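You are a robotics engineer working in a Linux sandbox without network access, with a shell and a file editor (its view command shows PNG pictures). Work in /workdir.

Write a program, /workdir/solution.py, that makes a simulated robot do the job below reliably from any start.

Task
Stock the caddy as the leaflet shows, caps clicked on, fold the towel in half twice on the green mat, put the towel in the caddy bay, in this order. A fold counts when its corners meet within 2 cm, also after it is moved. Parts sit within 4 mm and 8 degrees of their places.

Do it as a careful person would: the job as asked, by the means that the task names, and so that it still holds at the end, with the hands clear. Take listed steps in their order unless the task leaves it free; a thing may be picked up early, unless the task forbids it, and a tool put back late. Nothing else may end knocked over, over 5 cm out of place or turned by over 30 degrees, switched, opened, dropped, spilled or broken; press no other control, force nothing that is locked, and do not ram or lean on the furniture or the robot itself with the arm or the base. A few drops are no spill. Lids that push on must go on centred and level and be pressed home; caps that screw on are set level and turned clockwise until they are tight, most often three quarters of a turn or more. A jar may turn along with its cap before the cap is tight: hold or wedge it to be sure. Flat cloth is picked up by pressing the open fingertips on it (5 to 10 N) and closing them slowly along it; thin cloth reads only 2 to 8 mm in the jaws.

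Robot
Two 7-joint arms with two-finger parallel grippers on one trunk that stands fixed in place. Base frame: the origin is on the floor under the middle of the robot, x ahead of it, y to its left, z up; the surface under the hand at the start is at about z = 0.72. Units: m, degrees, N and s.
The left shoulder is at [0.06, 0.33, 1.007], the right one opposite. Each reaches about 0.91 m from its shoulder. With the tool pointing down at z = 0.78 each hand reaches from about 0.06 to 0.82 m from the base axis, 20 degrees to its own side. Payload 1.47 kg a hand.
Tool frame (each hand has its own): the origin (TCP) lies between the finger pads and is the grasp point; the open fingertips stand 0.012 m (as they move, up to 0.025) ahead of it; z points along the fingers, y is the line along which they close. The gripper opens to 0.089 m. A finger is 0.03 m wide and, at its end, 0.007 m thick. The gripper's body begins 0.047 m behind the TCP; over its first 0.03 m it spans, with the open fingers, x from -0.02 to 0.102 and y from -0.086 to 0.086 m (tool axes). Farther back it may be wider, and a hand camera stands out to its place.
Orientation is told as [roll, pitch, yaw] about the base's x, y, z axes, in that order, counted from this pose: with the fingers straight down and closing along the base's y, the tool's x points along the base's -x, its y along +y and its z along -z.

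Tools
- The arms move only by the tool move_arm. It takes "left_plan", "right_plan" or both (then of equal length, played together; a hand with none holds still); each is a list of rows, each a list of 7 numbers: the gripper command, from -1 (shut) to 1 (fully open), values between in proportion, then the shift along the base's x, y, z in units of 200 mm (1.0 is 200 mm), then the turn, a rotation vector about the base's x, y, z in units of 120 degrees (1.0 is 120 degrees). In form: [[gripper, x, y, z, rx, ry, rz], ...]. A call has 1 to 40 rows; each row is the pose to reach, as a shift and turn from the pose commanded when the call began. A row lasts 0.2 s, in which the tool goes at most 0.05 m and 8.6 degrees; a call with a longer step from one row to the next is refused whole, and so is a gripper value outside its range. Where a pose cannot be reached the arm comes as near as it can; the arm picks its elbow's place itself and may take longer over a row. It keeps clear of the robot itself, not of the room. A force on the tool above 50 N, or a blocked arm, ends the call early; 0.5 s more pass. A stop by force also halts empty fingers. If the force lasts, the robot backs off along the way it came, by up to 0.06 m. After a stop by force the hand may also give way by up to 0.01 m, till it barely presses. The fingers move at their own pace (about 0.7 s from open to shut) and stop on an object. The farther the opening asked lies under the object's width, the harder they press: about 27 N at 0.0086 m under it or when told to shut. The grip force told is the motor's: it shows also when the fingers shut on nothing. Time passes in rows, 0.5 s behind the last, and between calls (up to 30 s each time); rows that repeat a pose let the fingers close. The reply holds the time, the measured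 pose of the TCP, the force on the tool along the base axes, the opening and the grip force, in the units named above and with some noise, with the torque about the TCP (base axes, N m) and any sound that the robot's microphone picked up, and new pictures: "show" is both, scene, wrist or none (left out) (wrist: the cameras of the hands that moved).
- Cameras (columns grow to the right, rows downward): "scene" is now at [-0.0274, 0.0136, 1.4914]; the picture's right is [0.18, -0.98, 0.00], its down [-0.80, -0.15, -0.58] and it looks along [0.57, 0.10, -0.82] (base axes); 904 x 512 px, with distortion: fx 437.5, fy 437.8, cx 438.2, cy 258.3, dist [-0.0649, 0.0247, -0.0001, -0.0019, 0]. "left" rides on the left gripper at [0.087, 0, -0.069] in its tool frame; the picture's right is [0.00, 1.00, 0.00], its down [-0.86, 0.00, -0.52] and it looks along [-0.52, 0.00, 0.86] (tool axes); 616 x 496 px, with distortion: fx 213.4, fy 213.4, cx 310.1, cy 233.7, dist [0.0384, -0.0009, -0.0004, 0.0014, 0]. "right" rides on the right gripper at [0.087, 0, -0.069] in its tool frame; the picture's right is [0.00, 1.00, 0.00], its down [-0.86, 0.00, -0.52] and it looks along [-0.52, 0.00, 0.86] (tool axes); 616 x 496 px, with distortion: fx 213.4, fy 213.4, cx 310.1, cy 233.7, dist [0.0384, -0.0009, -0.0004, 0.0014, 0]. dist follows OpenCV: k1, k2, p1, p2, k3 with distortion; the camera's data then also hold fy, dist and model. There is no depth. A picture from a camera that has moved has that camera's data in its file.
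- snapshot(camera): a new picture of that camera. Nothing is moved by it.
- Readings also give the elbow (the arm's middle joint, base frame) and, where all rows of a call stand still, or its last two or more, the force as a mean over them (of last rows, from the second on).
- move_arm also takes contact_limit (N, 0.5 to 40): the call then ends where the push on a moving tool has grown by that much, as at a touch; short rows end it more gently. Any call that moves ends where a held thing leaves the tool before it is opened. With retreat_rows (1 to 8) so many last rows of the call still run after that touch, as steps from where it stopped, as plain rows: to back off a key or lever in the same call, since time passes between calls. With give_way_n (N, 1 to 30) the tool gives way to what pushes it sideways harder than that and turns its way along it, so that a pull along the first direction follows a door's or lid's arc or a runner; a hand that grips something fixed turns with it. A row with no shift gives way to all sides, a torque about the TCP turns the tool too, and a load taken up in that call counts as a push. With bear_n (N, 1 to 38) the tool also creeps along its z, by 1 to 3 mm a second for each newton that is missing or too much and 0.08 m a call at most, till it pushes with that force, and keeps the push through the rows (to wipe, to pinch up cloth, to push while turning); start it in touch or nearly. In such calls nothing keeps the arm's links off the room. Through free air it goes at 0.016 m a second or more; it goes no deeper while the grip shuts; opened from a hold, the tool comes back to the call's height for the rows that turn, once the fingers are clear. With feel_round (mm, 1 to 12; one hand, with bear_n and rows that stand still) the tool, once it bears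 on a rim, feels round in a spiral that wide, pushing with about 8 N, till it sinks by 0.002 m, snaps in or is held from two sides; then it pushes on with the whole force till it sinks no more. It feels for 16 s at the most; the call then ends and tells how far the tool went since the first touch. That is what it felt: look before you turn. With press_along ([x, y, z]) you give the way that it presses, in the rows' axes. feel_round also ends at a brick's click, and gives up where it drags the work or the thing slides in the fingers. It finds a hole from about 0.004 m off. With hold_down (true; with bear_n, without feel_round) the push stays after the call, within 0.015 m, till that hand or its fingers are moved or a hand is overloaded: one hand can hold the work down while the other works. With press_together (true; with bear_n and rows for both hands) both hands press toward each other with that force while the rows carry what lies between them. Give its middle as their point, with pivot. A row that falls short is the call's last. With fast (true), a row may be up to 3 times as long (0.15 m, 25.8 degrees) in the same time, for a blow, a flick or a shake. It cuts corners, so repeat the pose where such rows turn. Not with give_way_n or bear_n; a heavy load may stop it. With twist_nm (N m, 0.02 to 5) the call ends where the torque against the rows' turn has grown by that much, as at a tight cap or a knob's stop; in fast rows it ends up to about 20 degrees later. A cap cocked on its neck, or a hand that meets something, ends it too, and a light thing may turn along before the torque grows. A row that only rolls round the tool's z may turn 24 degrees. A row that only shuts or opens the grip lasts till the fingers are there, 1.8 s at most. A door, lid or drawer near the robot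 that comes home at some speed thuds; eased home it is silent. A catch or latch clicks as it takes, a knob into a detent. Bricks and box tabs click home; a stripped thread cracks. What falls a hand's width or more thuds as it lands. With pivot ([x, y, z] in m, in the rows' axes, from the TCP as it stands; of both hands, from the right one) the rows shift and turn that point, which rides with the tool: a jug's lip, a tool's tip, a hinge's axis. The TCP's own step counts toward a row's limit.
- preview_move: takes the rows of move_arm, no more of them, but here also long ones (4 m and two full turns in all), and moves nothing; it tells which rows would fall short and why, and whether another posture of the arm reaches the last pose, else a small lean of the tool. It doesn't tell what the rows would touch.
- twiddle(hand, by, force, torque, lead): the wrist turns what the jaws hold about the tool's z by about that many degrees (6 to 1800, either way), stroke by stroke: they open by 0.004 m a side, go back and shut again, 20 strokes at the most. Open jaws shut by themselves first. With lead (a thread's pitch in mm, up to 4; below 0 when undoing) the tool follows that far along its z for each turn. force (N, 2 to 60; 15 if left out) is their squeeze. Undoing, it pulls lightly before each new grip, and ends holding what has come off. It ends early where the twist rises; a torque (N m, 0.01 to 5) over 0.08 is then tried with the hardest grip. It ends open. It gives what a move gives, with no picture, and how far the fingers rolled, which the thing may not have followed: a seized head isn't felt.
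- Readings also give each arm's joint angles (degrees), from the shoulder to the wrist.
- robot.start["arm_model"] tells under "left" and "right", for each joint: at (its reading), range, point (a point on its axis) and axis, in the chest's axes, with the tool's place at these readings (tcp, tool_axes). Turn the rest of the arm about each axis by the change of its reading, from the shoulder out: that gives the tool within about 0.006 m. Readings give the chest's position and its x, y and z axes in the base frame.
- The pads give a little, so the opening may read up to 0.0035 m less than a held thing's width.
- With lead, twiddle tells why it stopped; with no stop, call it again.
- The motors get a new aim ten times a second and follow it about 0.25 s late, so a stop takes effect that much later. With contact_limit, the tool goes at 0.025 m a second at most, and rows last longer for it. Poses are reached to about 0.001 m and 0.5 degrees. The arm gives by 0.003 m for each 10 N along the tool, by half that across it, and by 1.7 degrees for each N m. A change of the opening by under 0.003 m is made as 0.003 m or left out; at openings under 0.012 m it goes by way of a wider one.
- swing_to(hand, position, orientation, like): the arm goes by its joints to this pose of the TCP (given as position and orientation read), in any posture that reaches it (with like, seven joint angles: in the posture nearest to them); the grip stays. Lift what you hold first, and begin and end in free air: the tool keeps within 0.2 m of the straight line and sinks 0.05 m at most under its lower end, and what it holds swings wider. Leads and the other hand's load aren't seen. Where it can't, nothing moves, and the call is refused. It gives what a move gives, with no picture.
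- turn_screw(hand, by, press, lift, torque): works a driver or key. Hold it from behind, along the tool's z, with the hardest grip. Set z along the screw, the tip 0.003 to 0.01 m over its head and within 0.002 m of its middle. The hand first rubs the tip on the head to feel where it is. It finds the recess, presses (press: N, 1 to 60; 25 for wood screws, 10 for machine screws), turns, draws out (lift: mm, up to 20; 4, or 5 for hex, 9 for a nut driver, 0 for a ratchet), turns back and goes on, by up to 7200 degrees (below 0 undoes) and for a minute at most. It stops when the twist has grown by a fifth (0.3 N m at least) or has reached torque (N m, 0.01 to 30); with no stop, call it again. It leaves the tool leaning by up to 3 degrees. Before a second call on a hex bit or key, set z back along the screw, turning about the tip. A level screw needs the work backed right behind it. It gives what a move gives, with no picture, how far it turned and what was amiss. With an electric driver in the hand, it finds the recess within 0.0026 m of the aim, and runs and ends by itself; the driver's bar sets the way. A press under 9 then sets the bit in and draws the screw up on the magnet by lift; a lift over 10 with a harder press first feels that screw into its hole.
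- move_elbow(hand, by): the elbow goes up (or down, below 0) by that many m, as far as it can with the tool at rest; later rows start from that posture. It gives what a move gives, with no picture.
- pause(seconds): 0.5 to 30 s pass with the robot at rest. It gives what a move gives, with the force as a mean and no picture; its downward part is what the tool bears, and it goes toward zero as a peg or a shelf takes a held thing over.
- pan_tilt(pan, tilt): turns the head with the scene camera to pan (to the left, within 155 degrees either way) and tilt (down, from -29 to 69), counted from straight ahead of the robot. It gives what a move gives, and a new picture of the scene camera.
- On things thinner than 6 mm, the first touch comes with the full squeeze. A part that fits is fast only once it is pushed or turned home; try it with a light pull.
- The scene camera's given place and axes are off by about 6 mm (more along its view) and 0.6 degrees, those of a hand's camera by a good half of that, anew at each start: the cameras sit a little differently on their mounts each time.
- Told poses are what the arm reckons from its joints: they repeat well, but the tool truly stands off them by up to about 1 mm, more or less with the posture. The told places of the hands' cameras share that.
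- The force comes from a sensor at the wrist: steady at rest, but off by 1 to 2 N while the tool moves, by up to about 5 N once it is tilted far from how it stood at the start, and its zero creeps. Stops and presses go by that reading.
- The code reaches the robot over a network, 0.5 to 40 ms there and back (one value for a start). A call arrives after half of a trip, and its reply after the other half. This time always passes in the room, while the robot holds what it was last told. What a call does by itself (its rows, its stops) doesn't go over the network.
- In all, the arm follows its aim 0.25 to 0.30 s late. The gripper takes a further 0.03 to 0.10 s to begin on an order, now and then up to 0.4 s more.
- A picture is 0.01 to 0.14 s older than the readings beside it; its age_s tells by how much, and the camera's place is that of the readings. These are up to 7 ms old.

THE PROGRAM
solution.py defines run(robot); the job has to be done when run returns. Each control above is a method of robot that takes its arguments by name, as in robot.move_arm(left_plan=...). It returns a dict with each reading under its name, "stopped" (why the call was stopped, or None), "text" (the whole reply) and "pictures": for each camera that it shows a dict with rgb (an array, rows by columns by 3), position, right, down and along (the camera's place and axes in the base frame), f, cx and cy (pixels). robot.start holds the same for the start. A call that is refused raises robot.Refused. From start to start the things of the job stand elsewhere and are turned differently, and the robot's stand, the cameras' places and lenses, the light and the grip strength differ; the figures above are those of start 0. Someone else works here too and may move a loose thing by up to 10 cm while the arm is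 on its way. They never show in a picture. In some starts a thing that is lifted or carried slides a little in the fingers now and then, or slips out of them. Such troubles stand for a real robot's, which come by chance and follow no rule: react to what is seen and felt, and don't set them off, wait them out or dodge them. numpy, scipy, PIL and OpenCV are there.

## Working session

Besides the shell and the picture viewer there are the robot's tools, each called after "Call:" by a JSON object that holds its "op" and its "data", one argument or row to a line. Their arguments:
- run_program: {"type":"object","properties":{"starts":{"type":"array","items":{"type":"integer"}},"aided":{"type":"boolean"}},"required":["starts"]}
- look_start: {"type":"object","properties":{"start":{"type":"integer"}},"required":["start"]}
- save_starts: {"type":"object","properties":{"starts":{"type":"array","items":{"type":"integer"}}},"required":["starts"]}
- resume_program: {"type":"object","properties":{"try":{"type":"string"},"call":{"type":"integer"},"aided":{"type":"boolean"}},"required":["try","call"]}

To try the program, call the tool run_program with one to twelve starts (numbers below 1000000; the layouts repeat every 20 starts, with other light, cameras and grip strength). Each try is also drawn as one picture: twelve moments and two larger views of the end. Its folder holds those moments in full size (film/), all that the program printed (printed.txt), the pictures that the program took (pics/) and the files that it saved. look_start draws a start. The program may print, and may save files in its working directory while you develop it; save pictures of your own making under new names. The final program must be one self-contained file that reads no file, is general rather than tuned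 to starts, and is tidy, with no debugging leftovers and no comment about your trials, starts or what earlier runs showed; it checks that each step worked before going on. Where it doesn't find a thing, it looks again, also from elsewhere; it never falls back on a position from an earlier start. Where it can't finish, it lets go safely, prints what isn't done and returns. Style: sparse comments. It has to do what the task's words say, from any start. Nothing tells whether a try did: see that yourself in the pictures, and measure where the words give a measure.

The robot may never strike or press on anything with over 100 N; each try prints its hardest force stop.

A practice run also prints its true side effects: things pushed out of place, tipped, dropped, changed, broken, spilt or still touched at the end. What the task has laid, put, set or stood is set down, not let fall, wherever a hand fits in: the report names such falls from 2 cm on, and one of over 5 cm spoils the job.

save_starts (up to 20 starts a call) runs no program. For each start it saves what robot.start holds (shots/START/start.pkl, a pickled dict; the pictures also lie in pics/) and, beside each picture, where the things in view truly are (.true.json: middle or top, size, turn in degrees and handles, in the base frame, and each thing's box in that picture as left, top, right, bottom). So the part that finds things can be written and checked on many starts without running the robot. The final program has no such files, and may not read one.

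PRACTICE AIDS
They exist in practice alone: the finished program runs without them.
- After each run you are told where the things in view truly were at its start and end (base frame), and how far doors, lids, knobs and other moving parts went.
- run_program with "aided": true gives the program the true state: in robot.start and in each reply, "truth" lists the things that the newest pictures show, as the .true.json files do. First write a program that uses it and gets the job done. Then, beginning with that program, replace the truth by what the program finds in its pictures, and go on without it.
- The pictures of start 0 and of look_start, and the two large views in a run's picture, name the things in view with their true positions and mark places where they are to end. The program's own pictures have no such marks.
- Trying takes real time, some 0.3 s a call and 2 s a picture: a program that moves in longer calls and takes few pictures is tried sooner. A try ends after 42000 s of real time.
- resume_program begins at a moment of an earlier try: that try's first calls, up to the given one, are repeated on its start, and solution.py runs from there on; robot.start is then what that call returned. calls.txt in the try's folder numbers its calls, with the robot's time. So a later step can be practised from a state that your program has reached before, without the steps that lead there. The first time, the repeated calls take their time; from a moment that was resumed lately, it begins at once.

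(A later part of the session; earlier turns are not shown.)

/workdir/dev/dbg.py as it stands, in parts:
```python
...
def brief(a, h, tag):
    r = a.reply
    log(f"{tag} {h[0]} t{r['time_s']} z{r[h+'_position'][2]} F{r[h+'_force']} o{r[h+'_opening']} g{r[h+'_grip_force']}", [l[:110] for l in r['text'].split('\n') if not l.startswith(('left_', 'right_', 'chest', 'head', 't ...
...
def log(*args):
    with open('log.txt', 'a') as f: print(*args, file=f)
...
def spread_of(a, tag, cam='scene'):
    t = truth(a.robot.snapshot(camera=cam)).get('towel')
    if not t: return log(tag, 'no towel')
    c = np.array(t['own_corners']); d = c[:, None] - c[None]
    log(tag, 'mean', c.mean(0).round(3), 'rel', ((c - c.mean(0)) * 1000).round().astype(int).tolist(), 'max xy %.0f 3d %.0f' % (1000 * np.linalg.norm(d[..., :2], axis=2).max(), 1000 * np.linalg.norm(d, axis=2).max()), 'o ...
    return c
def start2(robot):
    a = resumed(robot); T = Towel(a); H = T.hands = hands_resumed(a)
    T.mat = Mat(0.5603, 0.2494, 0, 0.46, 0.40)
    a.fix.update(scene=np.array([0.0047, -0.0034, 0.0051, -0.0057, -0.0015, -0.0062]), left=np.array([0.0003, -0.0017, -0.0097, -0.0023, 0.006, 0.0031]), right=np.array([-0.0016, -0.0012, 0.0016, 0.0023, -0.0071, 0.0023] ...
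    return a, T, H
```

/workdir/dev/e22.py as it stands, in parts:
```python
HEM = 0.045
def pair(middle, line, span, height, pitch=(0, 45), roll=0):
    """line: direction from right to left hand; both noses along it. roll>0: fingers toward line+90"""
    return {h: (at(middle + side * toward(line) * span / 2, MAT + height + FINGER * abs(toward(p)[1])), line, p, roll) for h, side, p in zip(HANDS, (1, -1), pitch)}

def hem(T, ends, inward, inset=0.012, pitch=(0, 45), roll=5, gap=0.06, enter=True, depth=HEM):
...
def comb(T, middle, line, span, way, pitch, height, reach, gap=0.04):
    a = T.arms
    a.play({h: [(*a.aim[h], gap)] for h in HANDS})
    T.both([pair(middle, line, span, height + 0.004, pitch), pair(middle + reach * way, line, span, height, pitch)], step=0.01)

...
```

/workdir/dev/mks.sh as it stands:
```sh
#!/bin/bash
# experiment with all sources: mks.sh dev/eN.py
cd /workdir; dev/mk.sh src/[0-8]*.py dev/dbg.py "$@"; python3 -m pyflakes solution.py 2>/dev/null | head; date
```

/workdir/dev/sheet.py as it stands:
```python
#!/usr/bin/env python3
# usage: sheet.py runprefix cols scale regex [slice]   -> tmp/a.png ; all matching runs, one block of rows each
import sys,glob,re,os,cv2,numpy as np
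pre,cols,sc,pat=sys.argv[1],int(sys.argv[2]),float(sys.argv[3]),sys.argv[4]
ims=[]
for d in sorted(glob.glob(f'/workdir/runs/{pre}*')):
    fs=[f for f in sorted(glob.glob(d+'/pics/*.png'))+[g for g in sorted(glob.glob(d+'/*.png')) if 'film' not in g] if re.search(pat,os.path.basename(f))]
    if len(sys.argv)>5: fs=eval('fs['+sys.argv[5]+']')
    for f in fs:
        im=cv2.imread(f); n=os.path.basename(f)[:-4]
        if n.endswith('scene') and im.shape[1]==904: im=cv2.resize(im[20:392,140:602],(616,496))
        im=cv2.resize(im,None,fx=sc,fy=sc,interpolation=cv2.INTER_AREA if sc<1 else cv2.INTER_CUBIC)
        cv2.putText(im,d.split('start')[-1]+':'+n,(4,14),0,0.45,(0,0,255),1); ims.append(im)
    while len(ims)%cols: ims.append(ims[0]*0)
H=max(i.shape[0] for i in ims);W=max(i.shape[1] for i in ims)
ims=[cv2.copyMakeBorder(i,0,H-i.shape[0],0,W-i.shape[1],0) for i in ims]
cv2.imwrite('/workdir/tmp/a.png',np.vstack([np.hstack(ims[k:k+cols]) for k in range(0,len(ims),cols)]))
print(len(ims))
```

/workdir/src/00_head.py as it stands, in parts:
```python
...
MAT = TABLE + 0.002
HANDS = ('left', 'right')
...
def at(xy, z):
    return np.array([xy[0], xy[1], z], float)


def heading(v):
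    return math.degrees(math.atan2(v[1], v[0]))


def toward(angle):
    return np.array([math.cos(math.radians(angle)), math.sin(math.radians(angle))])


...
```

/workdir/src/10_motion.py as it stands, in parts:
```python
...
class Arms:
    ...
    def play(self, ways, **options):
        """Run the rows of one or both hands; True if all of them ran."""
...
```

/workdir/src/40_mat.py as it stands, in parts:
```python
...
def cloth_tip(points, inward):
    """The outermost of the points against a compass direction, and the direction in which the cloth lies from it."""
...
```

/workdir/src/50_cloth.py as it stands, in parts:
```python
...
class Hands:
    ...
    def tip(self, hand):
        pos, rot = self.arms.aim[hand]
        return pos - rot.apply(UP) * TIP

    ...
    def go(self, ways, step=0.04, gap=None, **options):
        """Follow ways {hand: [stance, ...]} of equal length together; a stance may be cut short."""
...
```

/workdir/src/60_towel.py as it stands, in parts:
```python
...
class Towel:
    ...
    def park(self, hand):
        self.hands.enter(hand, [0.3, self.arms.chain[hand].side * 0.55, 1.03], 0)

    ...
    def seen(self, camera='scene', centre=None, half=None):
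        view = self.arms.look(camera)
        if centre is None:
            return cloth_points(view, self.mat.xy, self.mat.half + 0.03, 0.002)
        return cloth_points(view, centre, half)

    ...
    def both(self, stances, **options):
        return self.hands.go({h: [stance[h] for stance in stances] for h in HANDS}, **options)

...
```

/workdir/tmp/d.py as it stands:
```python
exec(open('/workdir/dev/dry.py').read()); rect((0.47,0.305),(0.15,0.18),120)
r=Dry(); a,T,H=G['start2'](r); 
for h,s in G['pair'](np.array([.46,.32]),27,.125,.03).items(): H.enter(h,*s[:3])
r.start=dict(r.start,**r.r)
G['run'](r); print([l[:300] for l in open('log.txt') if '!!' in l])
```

View /workdir/tmp/a.png

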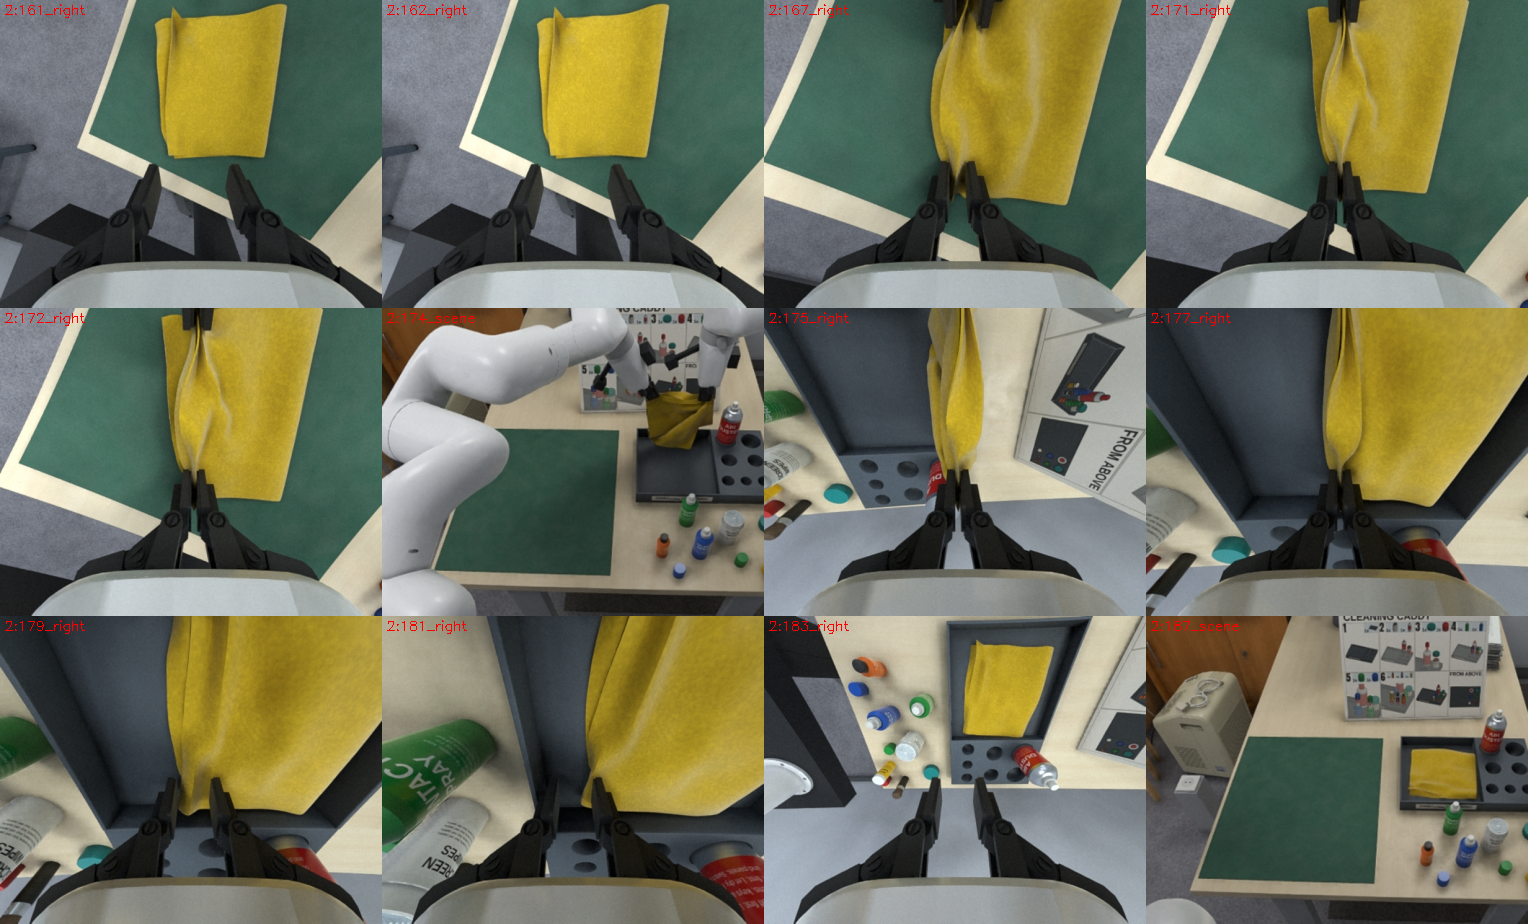

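```bash
cd /workdir
python - <<'E'
s=open('/workdir/dev/e22.py').read()
s=s[:s.index('\ndef run')]
open('/workdir/dev/hem.py','w').write(s)
E
cat dev/hem.py - > dev/e23.py <<'E'

def run(robot):
    a, T, H = start2(robot)
    line = heading(H.tip('left') - H.tip('right'))
    middle, span = (H.tip('left') + H.tip('right'))[:2] / 2, T.span()
    way = toward(line + 90)
    comb(T, middle, line, span, way, (0, 45), 0.015, 0.095)
    c = spread_of(a, 'combed', 'right')
    T.both([pair(middle + 0.095 * way, line, span, 0.06)], step=0.02, gap=0)
    spot = np.array([0.507, 0.405]) - 0.012 * way - 0.012 * toward(line)
    H.go({'left': [(at(spot, MAT + 0.05),), (at(spot, MAT + 0.01),)]}, step=0.02)
    a.play({'left': [(*a.aim['left'], 0)] * 15}, bear_n=18)
    brief(a, 'left', 'pat')
    spread_of(a, 'pat', 'right')
    H.go({'left': [(at(spot, MAT + 0.05),)]}, step=0.02)
    spread_of(a, 'patted', 'right')
    P = (-15, 20)
    T.both([pair(middle - 0.08 * way, line, span + 0.04, 0.08, P)], step=0.03, gap=0.06)
    points = T.seen('right', middle - 0.03 * way, 0.16)
    ends = {h: cloth_tip(points, line + 90 + 45 * side)[0] for h, side in zip(HANDS, (1, -1))}
    log(ends)
    middle, line, span = hem(T, ends, 1, pitch=P, enter=False, roll=10)
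    spread_of(a, 'held', 'right')
    way = toward(line + 90)
    bay = np.array([0.649, -0.106])
    Q = (-25, 0)
    T.both([pair(middle + 0.03 * way, line, span, 0.1, P), pair(middle + 0.05 * way, line, span, 0.2, P),
            pair(bay + [0.06, 0.12], 80, span, 0.2, Q), pair(bay + [0.1, 0], 90, span, 0.17, Q)], step=0.03)
    spread_of(a, 'hang')
    T.both([pair(bay + [u, 0], 90, span, z, Q) for u, z in ((0.1, 0.14), (0.07, 0.115), (0.01, 0.06), (-0.025, 0.022), (-0.04, 0.022))], step=0.015)
    spread_of(a, 'laid', 'right')
    a.play({h: [(*a.aim[h], 0.03)] for h in HANDS})
    spread_of(a, 'open', 'right')
    T.both([pair(bay + [-0.083, 0], 90, span, 0.019, Q)], step=0.01)
    spread_of(a, 'combed', 'right')
    T.both([pair(bay + [-0.08, 0], 90, span, 0.1, Q), pair(bay + [-0.1, 0.05], 90, span + 0.1, 0.25, Q)])
    spread_of(a, 'free', 'right')
    for h in HANDS: H.park(h)
    spread_of(a, 'parked')
E
dev/mks.sh dev/e23.py; python tmp/d.py
```

```text
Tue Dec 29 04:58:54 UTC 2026
[]
```

Call:
{"op": "resume_program", "data": {
  "try": "028_start2",
  "call": 122,
  "aided": true
}}

```text
start 2: the program ran to its end; ended at 270 s after 32 calls; force stops 0; side effects: none; picture: runs/031_start2/film.png
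truly, at the start (base frame, m): cleaning caddy middle [0.645, -0.17, 0.738], turned -88.0 degrees; air duster can middle [0.42, 0.004, 0.8], turned -12.0 degrees; wipes pot middle [0.436, -0.22, 0.761], turned 5.0 degrees; blue spray bottle middle [0.393, -0.152, 0.772], turned -2.0 degrees; green spray bottle middle [0.479, -0.127, 0.772], turned -2.0 degrees; swab tube middle [0.351, -0.301, 0.759], turned 92.0 degrees; keyboard brush middle [0.384, -0.356, 0.76], turned -135.0 degrees; label remover bottle middle [0.39, -0.065, 0.757], turned 38.0 degrees; blue spray cap middle [0.34, -0.101, 0.733], turned 177.0 degrees; green spray cap middle [0.37, -0.242, 0.733], turned -146.0 degrees; red spray cap middle [0.327, -0.353, 0.733], turned -12.0 degrees; teal pot lid middle [0.472, -0.326, 0.728], turned -70.0 degrees; towel middle [0.505, 0.295, 0.74], its own corners [[0.535, 0.346, 0.723], [0.598, 0.261, 0.76], [0.581, 0.204, 0.723], [0.371, 0.29, 0.723]], 30% lying open; green mat top [0.56, 0.25, 0.722], turned -90.0 degrees; caddy bay top [0.643, -0.1, 0.725], turned -88.0 degrees
truly, at the end (base frame, m): cleaning caddy middle [0.649, -0.177, 0.738], turned -90.0 degrees; air duster can middle [0.721, -0.245, 0.806], turned -12.0 degrees; wipes pot middle [0.436, -0.22, 0.761], turned 5.0 degrees; blue spray bottle middle [0.393, -0.152, 0.772], turned -2.0 degrees; green spray bottle middle [0.479, -0.127, 0.772], turned -2.0 degrees; swab tube middle [0.351, -0.301, 0.759], turned 92.0 degrees; keyboard brush middle [0.384, -0.356, 0.76], turned -135.0 degrees; label remover bottle middle [0.39, -0.065, 0.757], turned 38.0 degrees; blue spray cap middle [0.34, -0.101, 0.733], turned 177.0 degrees; green spray cap middle [0.37, -0.242, 0.733], turned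 -146.0 degrees; red spray cap middle [0.327, -0.353, 0.733], turned -12.0 degrees; teal pot lid middle [0.472, -0.326, 0.728], turned -70.0 degrees; towel middle [0.63, -0.107, 0.733], its own corners [[0.698, -0.025, 0.73], [0.706, -0.04, 0.728], [0.653, -0.017, 0.726], [0.707, -0.029, 0.728]], 25% lying open; green mat top [0.56, 0.25, 0.722], turned -90.0 degrees; caddy bay top [0.648, -0.107, 0.725], turned -90.0 degrees
```

```bash
cd /workdir; cat runs/031_start2/log.txt | cut -c1-330; python dev/sheet.py 031 4 0.62 'png' 2:
```

```text
combed mean [0.508 0.41  0.728] rel [[3, -4, -4], [-7, 8, -5], [3, 1, 12], [0, -3, -5]] max xy 16 3d 21 open 0.27 top 0.743 o 0.0405 0.0396
pat l t230.5 z0.7503 F[-6.8, -0.6, 17.6] o0.0 g17.2 
pat mean [0.508 0.411 0.723] rel [[4, -5, 0], [-7, 9, 0], [5, 1, 3], [0, -5, -1]] max xy 18 3d 18 open 0.27 top 0.741 o 0.0 0.0
patted mean [0.508 0.411 0.726] rel [[4, -5, -3], [-7, 8, -3], [3, 1, 8], [0, -5, -3]] max xy 17 3d 17 open 0.27 top 0.741 o 0.0 0.0
{'left': array([0.58809668, 0.29083151]), 'right': array([0.4173586 , 0.20561204])}
touch l t238.2 z0.751 F[-1.0, -0.8, 4.5] o0.0605 g0.5 
touch r t238.2 z0.7527 F[-1.6, -2.0, 4.9] o0.0605 g1.6 
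   towel [[0.511, 0.407, 0.724], [0.501, 0.419, 0.723], [0.513, 0.412, 0.735], [0.508, 0.406, 0.723]] open 0.23 top 0.751 sides [0.003 0.016 0.018 0.014]
up l t247.7 z0.7746 F[-0.1, 0.1, -0.2] o0.0108 g24.3 
up r t247.7 z0.7763 F[-0.3, -0.1, 0.4] o0.0077 g5.3 
   towel [[0.51, 0.406, 0.724], [0.499, 0.418, 0.723], [0.513, 0.409, 0.735], [0.508, 0.406, 0.723]] open 0.22 top 0.775 sides [0.002 0.016 0.021 0.013]
held mean [0.507 0.41  0.726] rel [[3, -4, -2], [-8, 8, -3], [6, -1, 9], [1, -4, -3]] max xy 17 3d 21 open 0.22 top 0.775 o 0.0108 0.0077
hang mean [ 0.753 -0.025  0.789] rel [[8, 0, 3], [-4, -6, -13], [-11, 9, 11], [8, -3, -1]] max xy 22 3d 29 open 0.07 top 0.924 o 0.0068 0.0073
laid mean [ 0.691 -0.028  0.728] rel [[6, 2, 1], [15, -12, -1], [-38, 10, -2], [16, -2, 0]] max xy 57 3d 57 open 0.19 top 0.776 o 0.0068 0.0068
open mean [ 0.692 -0.028  0.727] rel [[7, 3, 2], [15, -12, -1], [-39, 11, -1], [16, -1, 0]] max xy 59 3d 59 open 0.2 top 0.769 o 0.0297 0.0297
combed mean [ 0.691 -0.028  0.728] rel [[7, 2, 2], [15, -12, 0], [-38, 11, -2], [16, -2, 0]] max xy 58 3d 58 open 0.25 top 0.748 o 0.0297 0.0297
free mean [ 0.691 -0.028  0.728] rel [[7, 3, 2], [15, -12, 0], [-38, 11, -2], [16, -1, 0]] max xy 58 3d 58 open 0.25 top 0.75 o 0.0297 0.0297
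parked mean [ 0.691 -0.028  0.728] rel [[7, 3, 2], [15, -12, 0], [-38, 11, -2], [16, -1, 0]] max xy 58 3d 58 open 0.25 top 0.75 o 0.0297 0.0297
12
```

View /workdir/tmp/a.png

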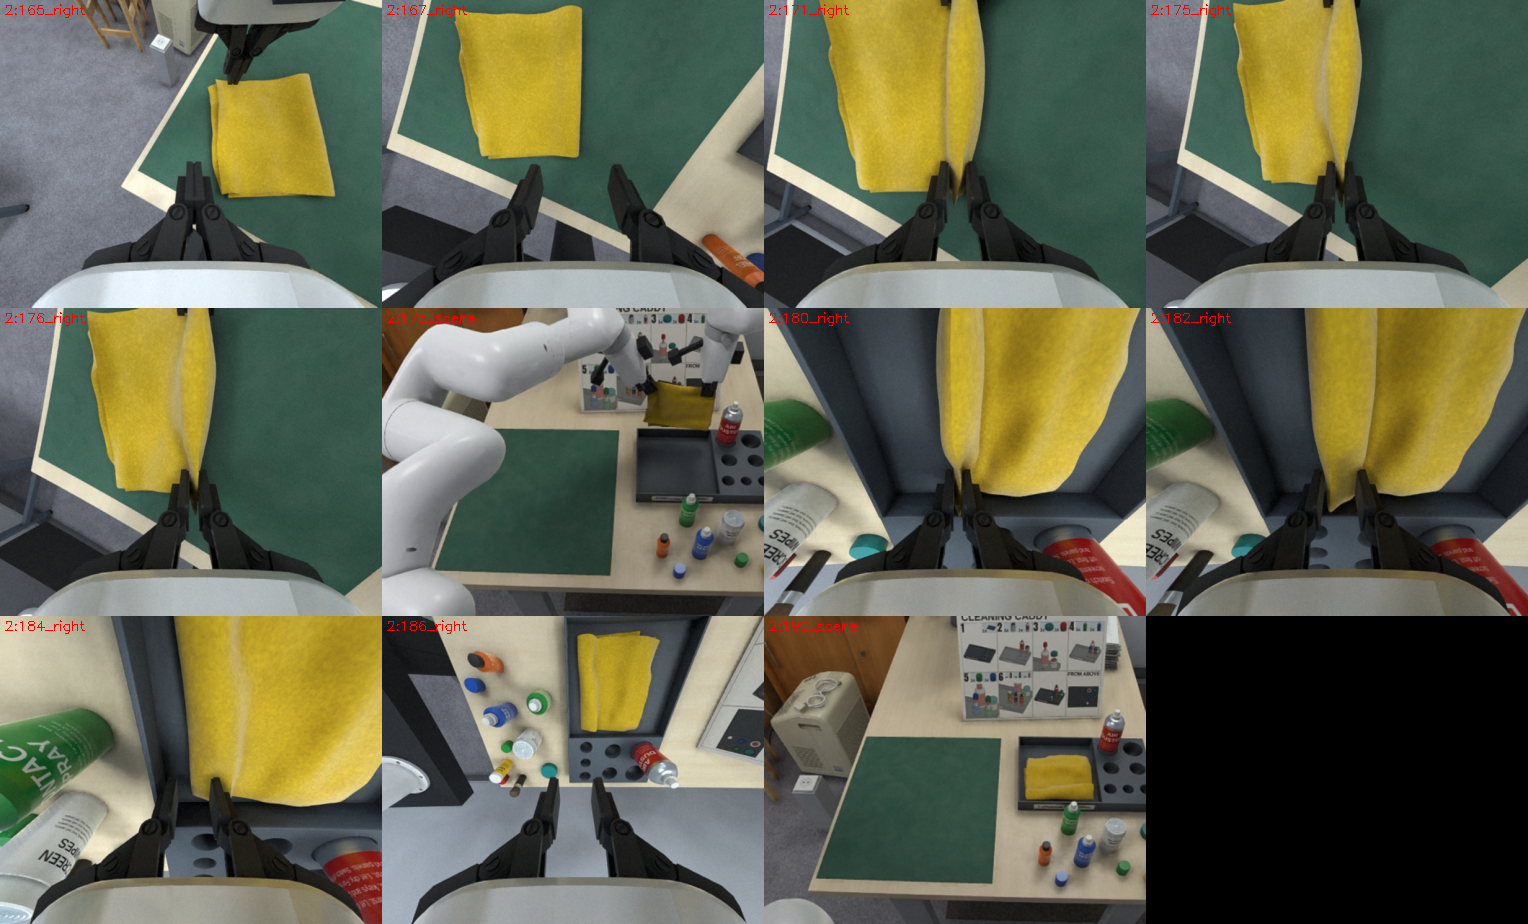

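```bash
cd /workdir
python dev/sheet.py 013 12 0.34 'scene' 2:
```

```text
84
```

View /workdir/tmp/a.png

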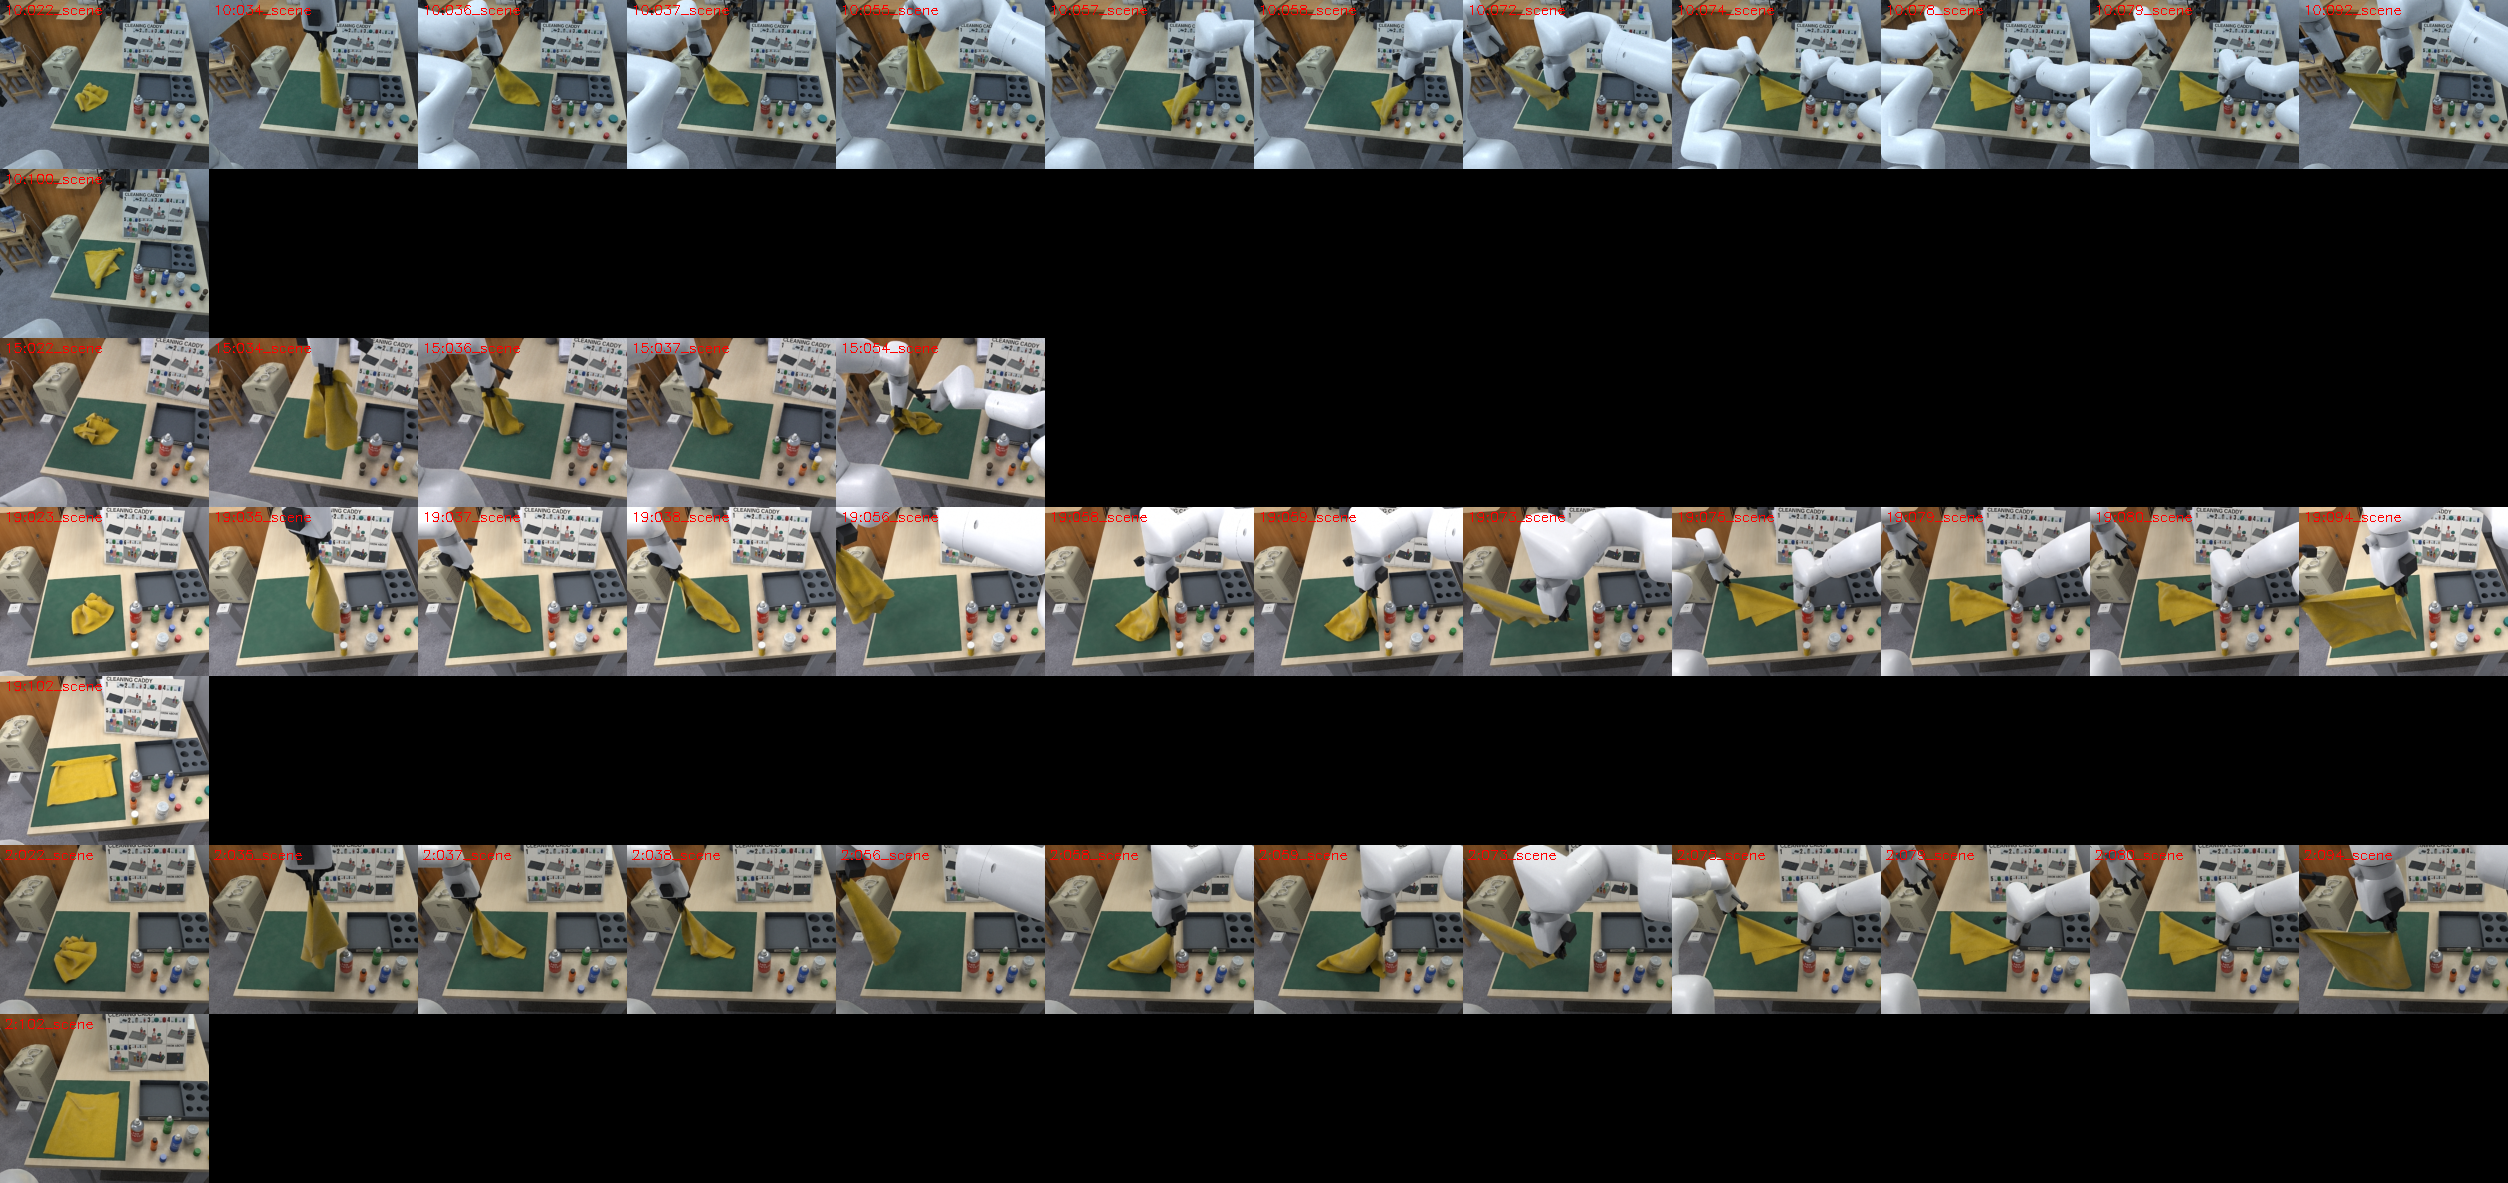

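```bash
cd /workdir; cat src/70_stock.py; sed -n 36,60p src/35_grips.py
```

```text
# ---------------------------------------------------------------- stocking the caddy

ORDER = ('pot', 'can', 'lid', 'red cap', 'green bottle', 'blue bottle', 'green cap', 'blue cap', 'remover', 'brush', 'swab tube')
# Each cap with the part that it goes on, and the height of its rim on that part when home.
CAPS = {'lid': ('pot', 0.0705), 'red cap': ('can', 0.14), 'green cap': ('green bottle', 0.0825), 'blue cap': ('blue bottle', 0.0825)}
SPINS = np.arange(-345, 15, 15)
PICK_PLAY, PLACE_PLAY = 0.005, 0.003
HAND = 'right'


class Stocker:
    def __init__(self, arms, hands):
        self.arms, self.hands, self.chain = arms, hands, arms.chain[HAND]
        self.caddy, self.bodies, self.placed = None, {}, set()

    def others(self, name):
        return [body for other, body in self.bodies.items() if other != name]

    def look(self, camera=HAND):
        return paint(self.arms.look(camera), level_grid(self.caddy.xy - [0.05, 0], (0.25, 0.22), 0.005, TABLE))

    def within_reach(self, pos, rot):
        joints = self.chain.posture(pos, rot)
        return joints is not None and abs(joints[6]) < 150 and joints[3] < 163

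    def go(self, way):
        return self.arms.play({HAND: way + way[-1:]})

    def visit(self, xy, z, nose):
        arms = self.arms
        way = arms.line(HAND, at(arms.aim[HAND][0], max(z, arms.aim[HAND][0][2])), gap=FULL)
        self.go(way + arms.line(HAND, *self.hands.pose(HAND, at(xy, z), nose, 0), start=way[-1]))
        return self.look()

    def spots(self, centre, half, cell=0.005):
        spots = level_grid(centre, half, cell, 0).reshape(-1, 3)[:, :2]
        spots = spots[spots[:, 0] < self.caddy.xy[0] + 0.2]
        return lifted(spots, self.caddy.ground(spots))

    def survey(self):
        """Find the caddy, and learn from its holes how the hand's camera is mounted."""
        arms = self.arms
        for _ in range(3):
            self.hands.park(HAND)
            self.caddy, match = spot_caddy(arms.look('scene'), (0.65, -0.15), (0.3, 0.45), range(0, 360, 4))
            plate = self.caddy.world(PLATE)
            if match < 0.6 or not self.hands.enter(HAND, at(plate - [0.1, 0], 0.98), -90):
                arms.robot.pan_tilt(pan=heading(plate), tilt=55)
                continue
            views = [self.visit(plate + shift, z, nose) for shift, z, nose in (
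                ((-0.03, 0), 0.91, -90), ((-0.03, 0), 0.84, -90), ((-0.07, 0), 0.91, -45), ((-0.07, 0.0), 0.91, 20),
                ((-0.03, 0), 0.91, 90), ((-0.03, -0.02), 0.84, 90), ((-0.03, 0), 0.91, 90))]
            caddy, match = spot_caddy(views[0], plate, 0.04, self.caddy.yaw + np.arange(-4, 5))
            caddy, fix, share = fit_caddy(views, caddy, list(HOLES), True)
            log('caddy', caddy.xy.round(4), round(caddy.yaw, 2), match, share, fix.round(4).tolist(), arms.reply['time_s'])
            if share > 0.25:
                self.caddy, arms.fix[HAND] = caddy, fix
                return
        raise Failed('the caddy was not found')

    def find_parts(self):
        """Find all that is still to be placed, standing in front of the caddy or fallen anywhere."""
        centre = self.caddy.xy
        views = [self.visit(centre + shift, 0.93, nose) for shift, nose in (
            ((-0.22, -0.17), 45), ((-0.27, -0.02), 0), ((-0.22, 0.13), -45))]
        self.bodies = {name: self.bodies[name] for name in self.placed}
        spots, doubtful = self.spots(centre - [0.15, 0], (0.3, 0.35)), []
        for name in SHAPES:
            if name not in self.placed:
                body, fit = find_part(views, name, spots[spots[:, 2] == TABLE], self.others(name))
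                if fit < 1:
                    body, fit = self.best_pose(views, name, spots)
                    log(' found', name, body and off(body), body and body.axis.round(1), round(fit, 2))
                if fit > 0.7:
                    self.bodies[name] = body
                    doubtful += [body] * (fit < 0.85 or not body.upright)
        for body in doubtful:
            if not self.inspect(body):
                del self.bodies[body.name]

    def best_pose(self, views, name, spots):
        holes = [at(self.caddy.hole(hole), CADDY_FLOOR) for hole in HOLES if HOLES[hole][2] > SHAPES[name].radius]
        return max(find_part(views, name, np.vstack([spots, *holes]), self.others(name)),
                   find_part(views, name, spots, self.others(name), lying=True), key=lambda found: found[1])

    def search(self, name):
        """Look all over the table for a part, from the head and from the hand, and then closely at the likeliest places."""
        centre = self.caddy.xy
        spots = self.spots(centre + [-0.12, 0.15], (0.32, 0.55), 0.007)
        views = [self.visit(centre + shift, 0.98, nose) for shift, nose in (((-0.08, -0.1), 0), ((-0.2, 0.2), 0))]
        self.hands.park(HAND)
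        guesses = [self.best_pose([view], name, spots) for view in (*views, self.look('scene'))]
        self.hands.enter(HAND, at(centre - [0.2, 0], 1.0), 0)
        for guess, fit in sorted(guesses, key=lambda found: -found[1]):
            log(' guess', name, guess and off(guess), round(fit, 2))
            if fit > 0.45 and self.inspect(guess):
                return
        raise Failed(f'the {name} was not found')

    def inspect(self, guess):
        """Look at a part from two sides; True if it is there."""
        name, xy = guess.name, guess.middle[:2]
        outward = heading(xy - self.chain.shoulder[:2])
        views = [self.visit(xy - 0.03 * toward(outward), 0.93, outward + turn) for turn in (-80, 0, 80)]
        body, fit = self.best_pose(views, name, self.spots(xy, 0.06, 0.004))
        log(' inspected', name, body and off(body), body and body.axis.round(2), round(fit, 2))
        if fit > 0.65:
            self.bodies[name] = body
        return fit > 0.65

    def seat(self, name):
        if name in CAPS:
            return Body(name, self.bodies[CAPS[name][0]].point(CAPS[name][1]))
        return Body(name, at(self.caddy.hole(name), CADDY_FLOOR))

    def route(self, body):
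        """The next pose for a part, and the plan to get it there: its seat, or else a step by way of the empty bay."""
        shape = body.shape
        spots = [self.caddy.world(BAY + shift) for shift in ((0, 0), (0.05, 0), (-0.05, 0))]
        standing = [Body(body.name, at(spot, CADDY_FLOOR)) for spot in spots]
        lying = (Body(body.name, at(spots[0] - toward(a) * shape.height / 2, CADDY_FLOOR + shape.radius), at(toward(a), 0))
                 for a in (180, -135, 135, -90, 90, 0))
        onward = (pose for pose in lying if any(self.plan(pose, stand) for stand in standing))
        for goal in itertools.chain([self.seat(body.name)] * body.upright, standing, onward):
            plan = self.plan(body, goal)
            if plan:
                return goal, plan
        raise Failed(f'there is no room to take the {body.name}')

    def ceiling(self, name, start, end):
        """The height at which the hand clears what stands about its way."""
        run = end[:2] - start[:2]
        tops = [CADDY_TOP + 0.02]
        for body in self.others(name):
            share = np.clip((body.middle[:2] - start[:2]) @ run / max(run @ run, 1e-9), 0, 1)
            if np.linalg.norm(start[:2] + share * run - body.middle[:2]) < 0.14:
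                tops.append(body.top)
        return max(tops) + 0.02

    def carry_way(self, grip, start, end):
        """Rows that take a held part from one pose of the hand up, across and down to another."""
        line = self.arms.line
        across = line(HAND, *end, start=(*start, 0))
        bodies = [grip.body(np.zeros(3), rot) for _, rot, _ in across]
        high = self.ceiling(grip.name, start[0], end[0]) + max(0.03, *(body.top - 2 * body.middle[2] for body in bodies))
        way = line(HAND, at(start[0], max(high, start[0][2])), start=(*start, grip.width - 0.009))
        way += line(HAND, at(end[0], max(high, end[0][2])), end[1], start=way[-1])
        return way + line(HAND, *end, start=way[-1])

    def plan(self, body, goal):
        """The grip and the two spins that leave the hand most room at a part and at its goal, or None."""
        name, others = body.name, self.others(body.name)
        if body.upright and goal.upright:
            kinds = [(pitch, 0.012) for pitch in (0, 15, 30, 45, 55, -15, -30)]
        else:
            kinds = [(pitch, depth) for pitch in (45, 58, -30, -38, 90, 70, -70, -90, -125, -135, 145) for depth in (0.01, 0.003)]
        options = []
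        for pitch, depth in kinds:
            for rank, low in enumerate(GRIPS[name]):
                grip = Grip(name, pitch, low, depth)
                pick, place = (np.minimum(grip.rooms(pose, SPINS, play, others, self.caddy), 0.011)
                               for pose, play in ((body, PICK_PLAY), (goal, PLACE_PLAY)))
                merit = (np.minimum.outer(pick, place) + 0.2 * np.add.outer(pick, place) - 5e-5 * abs(pitch) + 0.3 * depth
                         - 0.0015 * rank - 8e-6 * (np.abs(np.subtract.outer(SPINS, SPINS)) + np.abs(SPINS + 170)))
                options += [(merit[i, j], grip, SPINS[i], SPINS[j]) for i in np.flatnonzero(pick > 0.002)
                            for j in np.flatnonzero(place > 0.002)]
        feasible = functools.cache(lambda grip, pose, spin: all(self.within_reach(*grip.pose(pose, spin, rise)) for rise in (0, 0.07)))
        ranked = (option[1:] for option in sorted(options, key=lambda option: -option[0]))
        ranked = (option for option in ranked if feasible(option[0], goal, option[2]) and feasible(option[0], body, option[1]))
        for grip, spin, last in itertools.islice(ranked, 150):
            if all(self.within_reach(*row[:2]) for row in self.carry_way(grip, grip.pose(body, spin), grip.pose(goal, last))[::2]):
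                return grip, spin, last
        return None

    def reach_for(self, pos, rot, gap):
        """Bring the empty hand over everything to a pose."""
        arms = self.arms
        start = arms.aim[HAND][0]
        high = self.ceiling(None, start, pos) + 0.03
        way = arms.line(HAND, at(start, max(high, start[2])))
        if np.abs(np.array(arms.reply[HAND + '_joint angles'])[[0, 2]]).max() > 100:
            self.go(way + arms.line(HAND, *self.hands.pose(HAND, at(self.caddy.xy - [0.16, 0], 1.0), 0, 0), start=way[-1]))
            self.hands.enter(HAND, at(self.caddy.xy - [0.18, 0], 1.0), 0)
            way = arms.line(HAND)
        way += arms.line(HAND, at(pos, max(high, pos[2])), rot, gap, start=way[-1])
        if not self.go(way + arms.line(HAND, pos, start=way[-1])):
            raise Missed('the hand did not get there')

    def confirm(self, body, reach):
        """The part as the hand's camera sees it now, within reach of where it was."""
        view, others = self.look(), self.others(body.name)
        if not body.upright:
            seen, quality = edge_fit([view], body, others, level_grid((0, 0), reach / 2, 0.0005, 0).reshape(-1, 3))
        else:
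            seen, quality = settle([view], body, others, reach)
        like = likeness([view], seen, others)[0]
        log('  seen', off(seen), round(quality, 2), round(like, 2), self.arms.reply['time_s'])
        if like < 0.2 or quality < 0.22:
            raise Missed(f'the {body.name} is not where it was')
        return seen

    def pick(self, body, grip, spin):
        arms = self.arms
        pos, rot = grip.pose(body, spin)
        rise = body.top + 0.045 - pos[2]
        self.reach_for(pos + rise * UP, rot, grip.width + 2 * PICK_PLAY)
        for reach in (0.01, 0.005, 0.005):
            last, body = body, self.confirm(body, reach)
            if reach < 0.01 and np.linalg.norm(body.foot - last.foot) < 0.002:
                break
            arms.move(HAND, *grip.pose(body, spin, rise))
        self.bodies[body.name] = body
        if not arms.move(HAND, *grip.pose(body, spin), step=0.02, contact_limit=3):
            raise Missed(f'the fingers touched something on the way to the {body.name}')
        arms.move(HAND, gap=grip.width - 0.009)
        if abs(arms.opening(HAND) - grip.width) > 0.005:
            arms.move(HAND, gap=grip.width + 2 * PICK_PLAY)
            raise Missed(f'the fingers did not get the {body.name}')

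    def carry(self, grip, goal, spin, rise):
        arms = self.arms
        arrived = self.go(self.carry_way(grip, arms.aim[HAND], grip.pose(goal, spin, rise)))
        if arms.opening(HAND) < grip.width - 0.005:
            raise Missed(f'the {grip.name} slipped out')
        return arrived

    def lower(self, grip, goal, spin, limit):
        """Lower a held part until it rests; returns how far over its goal it stopped."""
        self.arms.move(HAND, *grip.pose(goal, spin, -0.008), step=0.004, contact_limit=limit)
        return self.shortfall(grip, goal)

    def shortfall(self, grip, goal):
        if self.arms.opening(HAND) < grip.width - 0.005:
            raise Missed(f'the {grip.name} slipped out')
        log('   foot over goal', (1000 * (grip.body(*self.arms.pose(HAND)).foot - goal.foot)).round(1))
        return grip.body(*self.arms.pose(HAND)).foot[2] - goal.foot[2]

    def let_go(self, grip, goal):
        arms = self.arms
        self.bodies[goal.name] = goal
        arms.move(HAND, gap=grip.width + 2 * PLACE_PLAY)
        self.go(arms.line(HAND, at(arms.aim[HAND][0], goal.top + 0.045), step=0.02))

    def set_down(self, grip, goal, spin):
        self.carry(grip, goal, spin, 0.02)
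        self.lower(grip, goal, spin, 4)
        self.let_go(grip, goal)

    def push(self, limit):
        """Push straight down, harder and harder, until something snaps or the force reaches the limit."""
        arms = self.arms
        start, snaps = arms.pose(HAND)[0], arms.snaps
        for _ in range(18):
            pos, force = arms.pose(HAND)[0], arms.force(HAND)[2]
            if arms.snaps > snaps or force > limit - 1 or start[2] - pos[2] > 0.02:
                break
            if not arms.move(HAND, arms.aim[HAND][0] + at(start - pos, -np.clip(0.0005 * (limit - force), 0.001, 0.005)), count=2):
                break
        log('    pushed', (1000 * (arms.pose(HAND)[0] - start)).round(1), arms.force(HAND), arms.snaps - snaps)

    def press(self, cap):
        """Press on the middle of a cap with the shut fingertips."""
        arms = self.arms
        points, now = np.vstack(hand_points(0)), split(arms.aim[HAND][1])[1]
        bodies = [body for body in self.others(cap.name) if body.name != CAPS[cap.name][0]]
        for pitch, yaw in itertools.product((0, 10, 20, 30, 45), sorted(SPINS, key=lambda yaw: abs(wrap(yaw - now)))):
            rot = attitude(yaw, pitch)
            pos = cap.point(cap.shape.height) - tool_axes(rot) @ [-0.015 * (pitch > 0), 0, finger_reach(0)]
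            if (room_for(pos + points @ tool_axes(rot).T, bodies, self.caddy) > 0.01
                    and all(self.within_reach(pos + rise * UP, rot) for rise in (-0.04, 0.03))):
                self.reach_for(pos + 0.015 * UP, rot, 0)
                arms.move(HAND, pos - 0.01 * UP, step=0.004, contact_limit=3)
                self.push(47)
                arms.move(HAND, pos + 0.03 * UP, step=0.02)
                return

    def insert(self, grip, seat, spin):
        """Put a held part into its hole or a held cap on its part; False if it is still in the hand."""
        arms, name = self.arms, seat.name
        depth = (self.bodies[CAPS[name][0]].top if name in CAPS else CADDY_TOP) - seat.foot[2]
        if not self.carry(grip, seat, spin, depth + 0.025) or not self.in_place():
            return False
        seat, snaps = self.seat(name), arms.snaps
        arms.move(HAND, *grip.pose(seat, spin, depth + 0.01))
        if self.lower(grip, seat, spin, 8) > 0.009:
            arms.play({HAND: [(*arms.aim[HAND], arms.gap[HAND])] * 3}, bear_n=10, feel_round=5, press_along=[0, 0, -1])
            brief(arms, HAND, '   felt')
            if self.shortfall(grip, seat) > 0.009:
                return False
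        self.let_go(grip, seat)
        if name in CAPS:
            for _ in range(2):
                if arms.snaps == snaps:
                    self.press(seat)
            if arms.snaps == snaps:
                raise Failed(f'the {name} did not click on')
        return True

    def in_place(self):
        """Check over the caddy that it still stands where it did."""
        empty = [name for name in HOLES if name not in self.placed]
        view = self.look()
        caddy, _, share = fit_caddy([view], self.caddy, empty)
        likes = [likeness([view], self.bodies[name], self.others(name)) for name in self.placed]
        log('  caddy', (1000 * (caddy.xy - self.caddy.xy)).round(1), round(caddy.yaw - self.caddy.yaw, 1), round(share, 2), [round(l, 1) for l, n in likes if n > 150])
        return True

    def advance(self, name):
        """Take a part to its seat, or to a pose from which that will be possible; True once it is seated."""
        body = self.bodies[name]
        goal, (grip, spin, last) = self.route(body)
        log('plan', name, 'pitch', round(grip.pitch), 'foot', grip.foot.round(3), spin, last, goal.foot.round(3), goal.axis.round(1))
        self.pick(body, grip, spin)
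        if not np.allclose(goal.foot, self.seat(name).foot):
            self.set_down(grip, goal, last)
            if not self.inspect(goal):
                raise Missed(f'the {name} did not stay where it was put')
            return False
        if not self.insert(grip, goal, last):
            self.set_down(grip, self.bodies[name], spin)
            raise Missed(f'the {name} did not go in')
        return True

    def stock(self):
        self.survey()
        self.find_parts()
        for name in ORDER:
            for _ in range(8):
                try:
                    if name not in self.bodies:
                        self.search(name)
                    if self.advance(name):
                        self.placed.add(name)
                        break
                except Missed as reason:
                    print(f'Looking again: {reason}.')
                    log('MISSED', reason)
                    self.go(self.arms.line(HAND, at(self.arms.aim[HAND][0], 0.96)))
                    self.find_parts()
            else:
                raise Failed(f'the {name} could not be put in its place')

def room_for(points, bodies, caddy):
    """Least distance of each set of points from the bodies, the caddy and the leaflet that stands behind it."""
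    uv = caddy.local(points[..., :2])
    outside = np.linalg.norm(np.maximum(np.abs(uv) - CADDY_HALF, 0), axis=-1)
    inside = np.clip((BAY_HALF - np.abs(uv - BAY)).min(-1), 0, np.maximum(points[..., 2] - CADDY_FLOOR, 0) * 5)
    room = np.hypot(outside + inside, np.maximum(points[..., 2] - CADDY_TOP, 0) * 2)
    room = np.minimum(room, np.minimum(caddy.xy[0] + 0.2 - points[..., 0], (points[..., 2] - TABLE) * 5))
    middle = points.reshape(-1, 3).mean(0)
    for body in bodies:
        if np.linalg.norm(body.foot[:2] - middle[:2]) < 0.33:
            room = np.minimum(room, body_distance(points, body))
    return room.min(-1)


class Grip:
    """How a part is held: at a pitch to the fingers, which end at a height over its foot and reach depth past its axis."""

    def __init__(self, name, pitch, low, depth=0.012):
        c, s = toward(pitch)
        self.name, self.pitch, self.width = name, pitch, 2 * SHAPES[name].radius
        self.axis = np.array([s, 0, -c])
        height = low + 0.015 * abs(s) + depth * abs(c)
        if abs(pitch) > 60:
            height = SHAPES[name].height - height if abs(pitch) > 100 else SHAPES[name].height * 0.45
```

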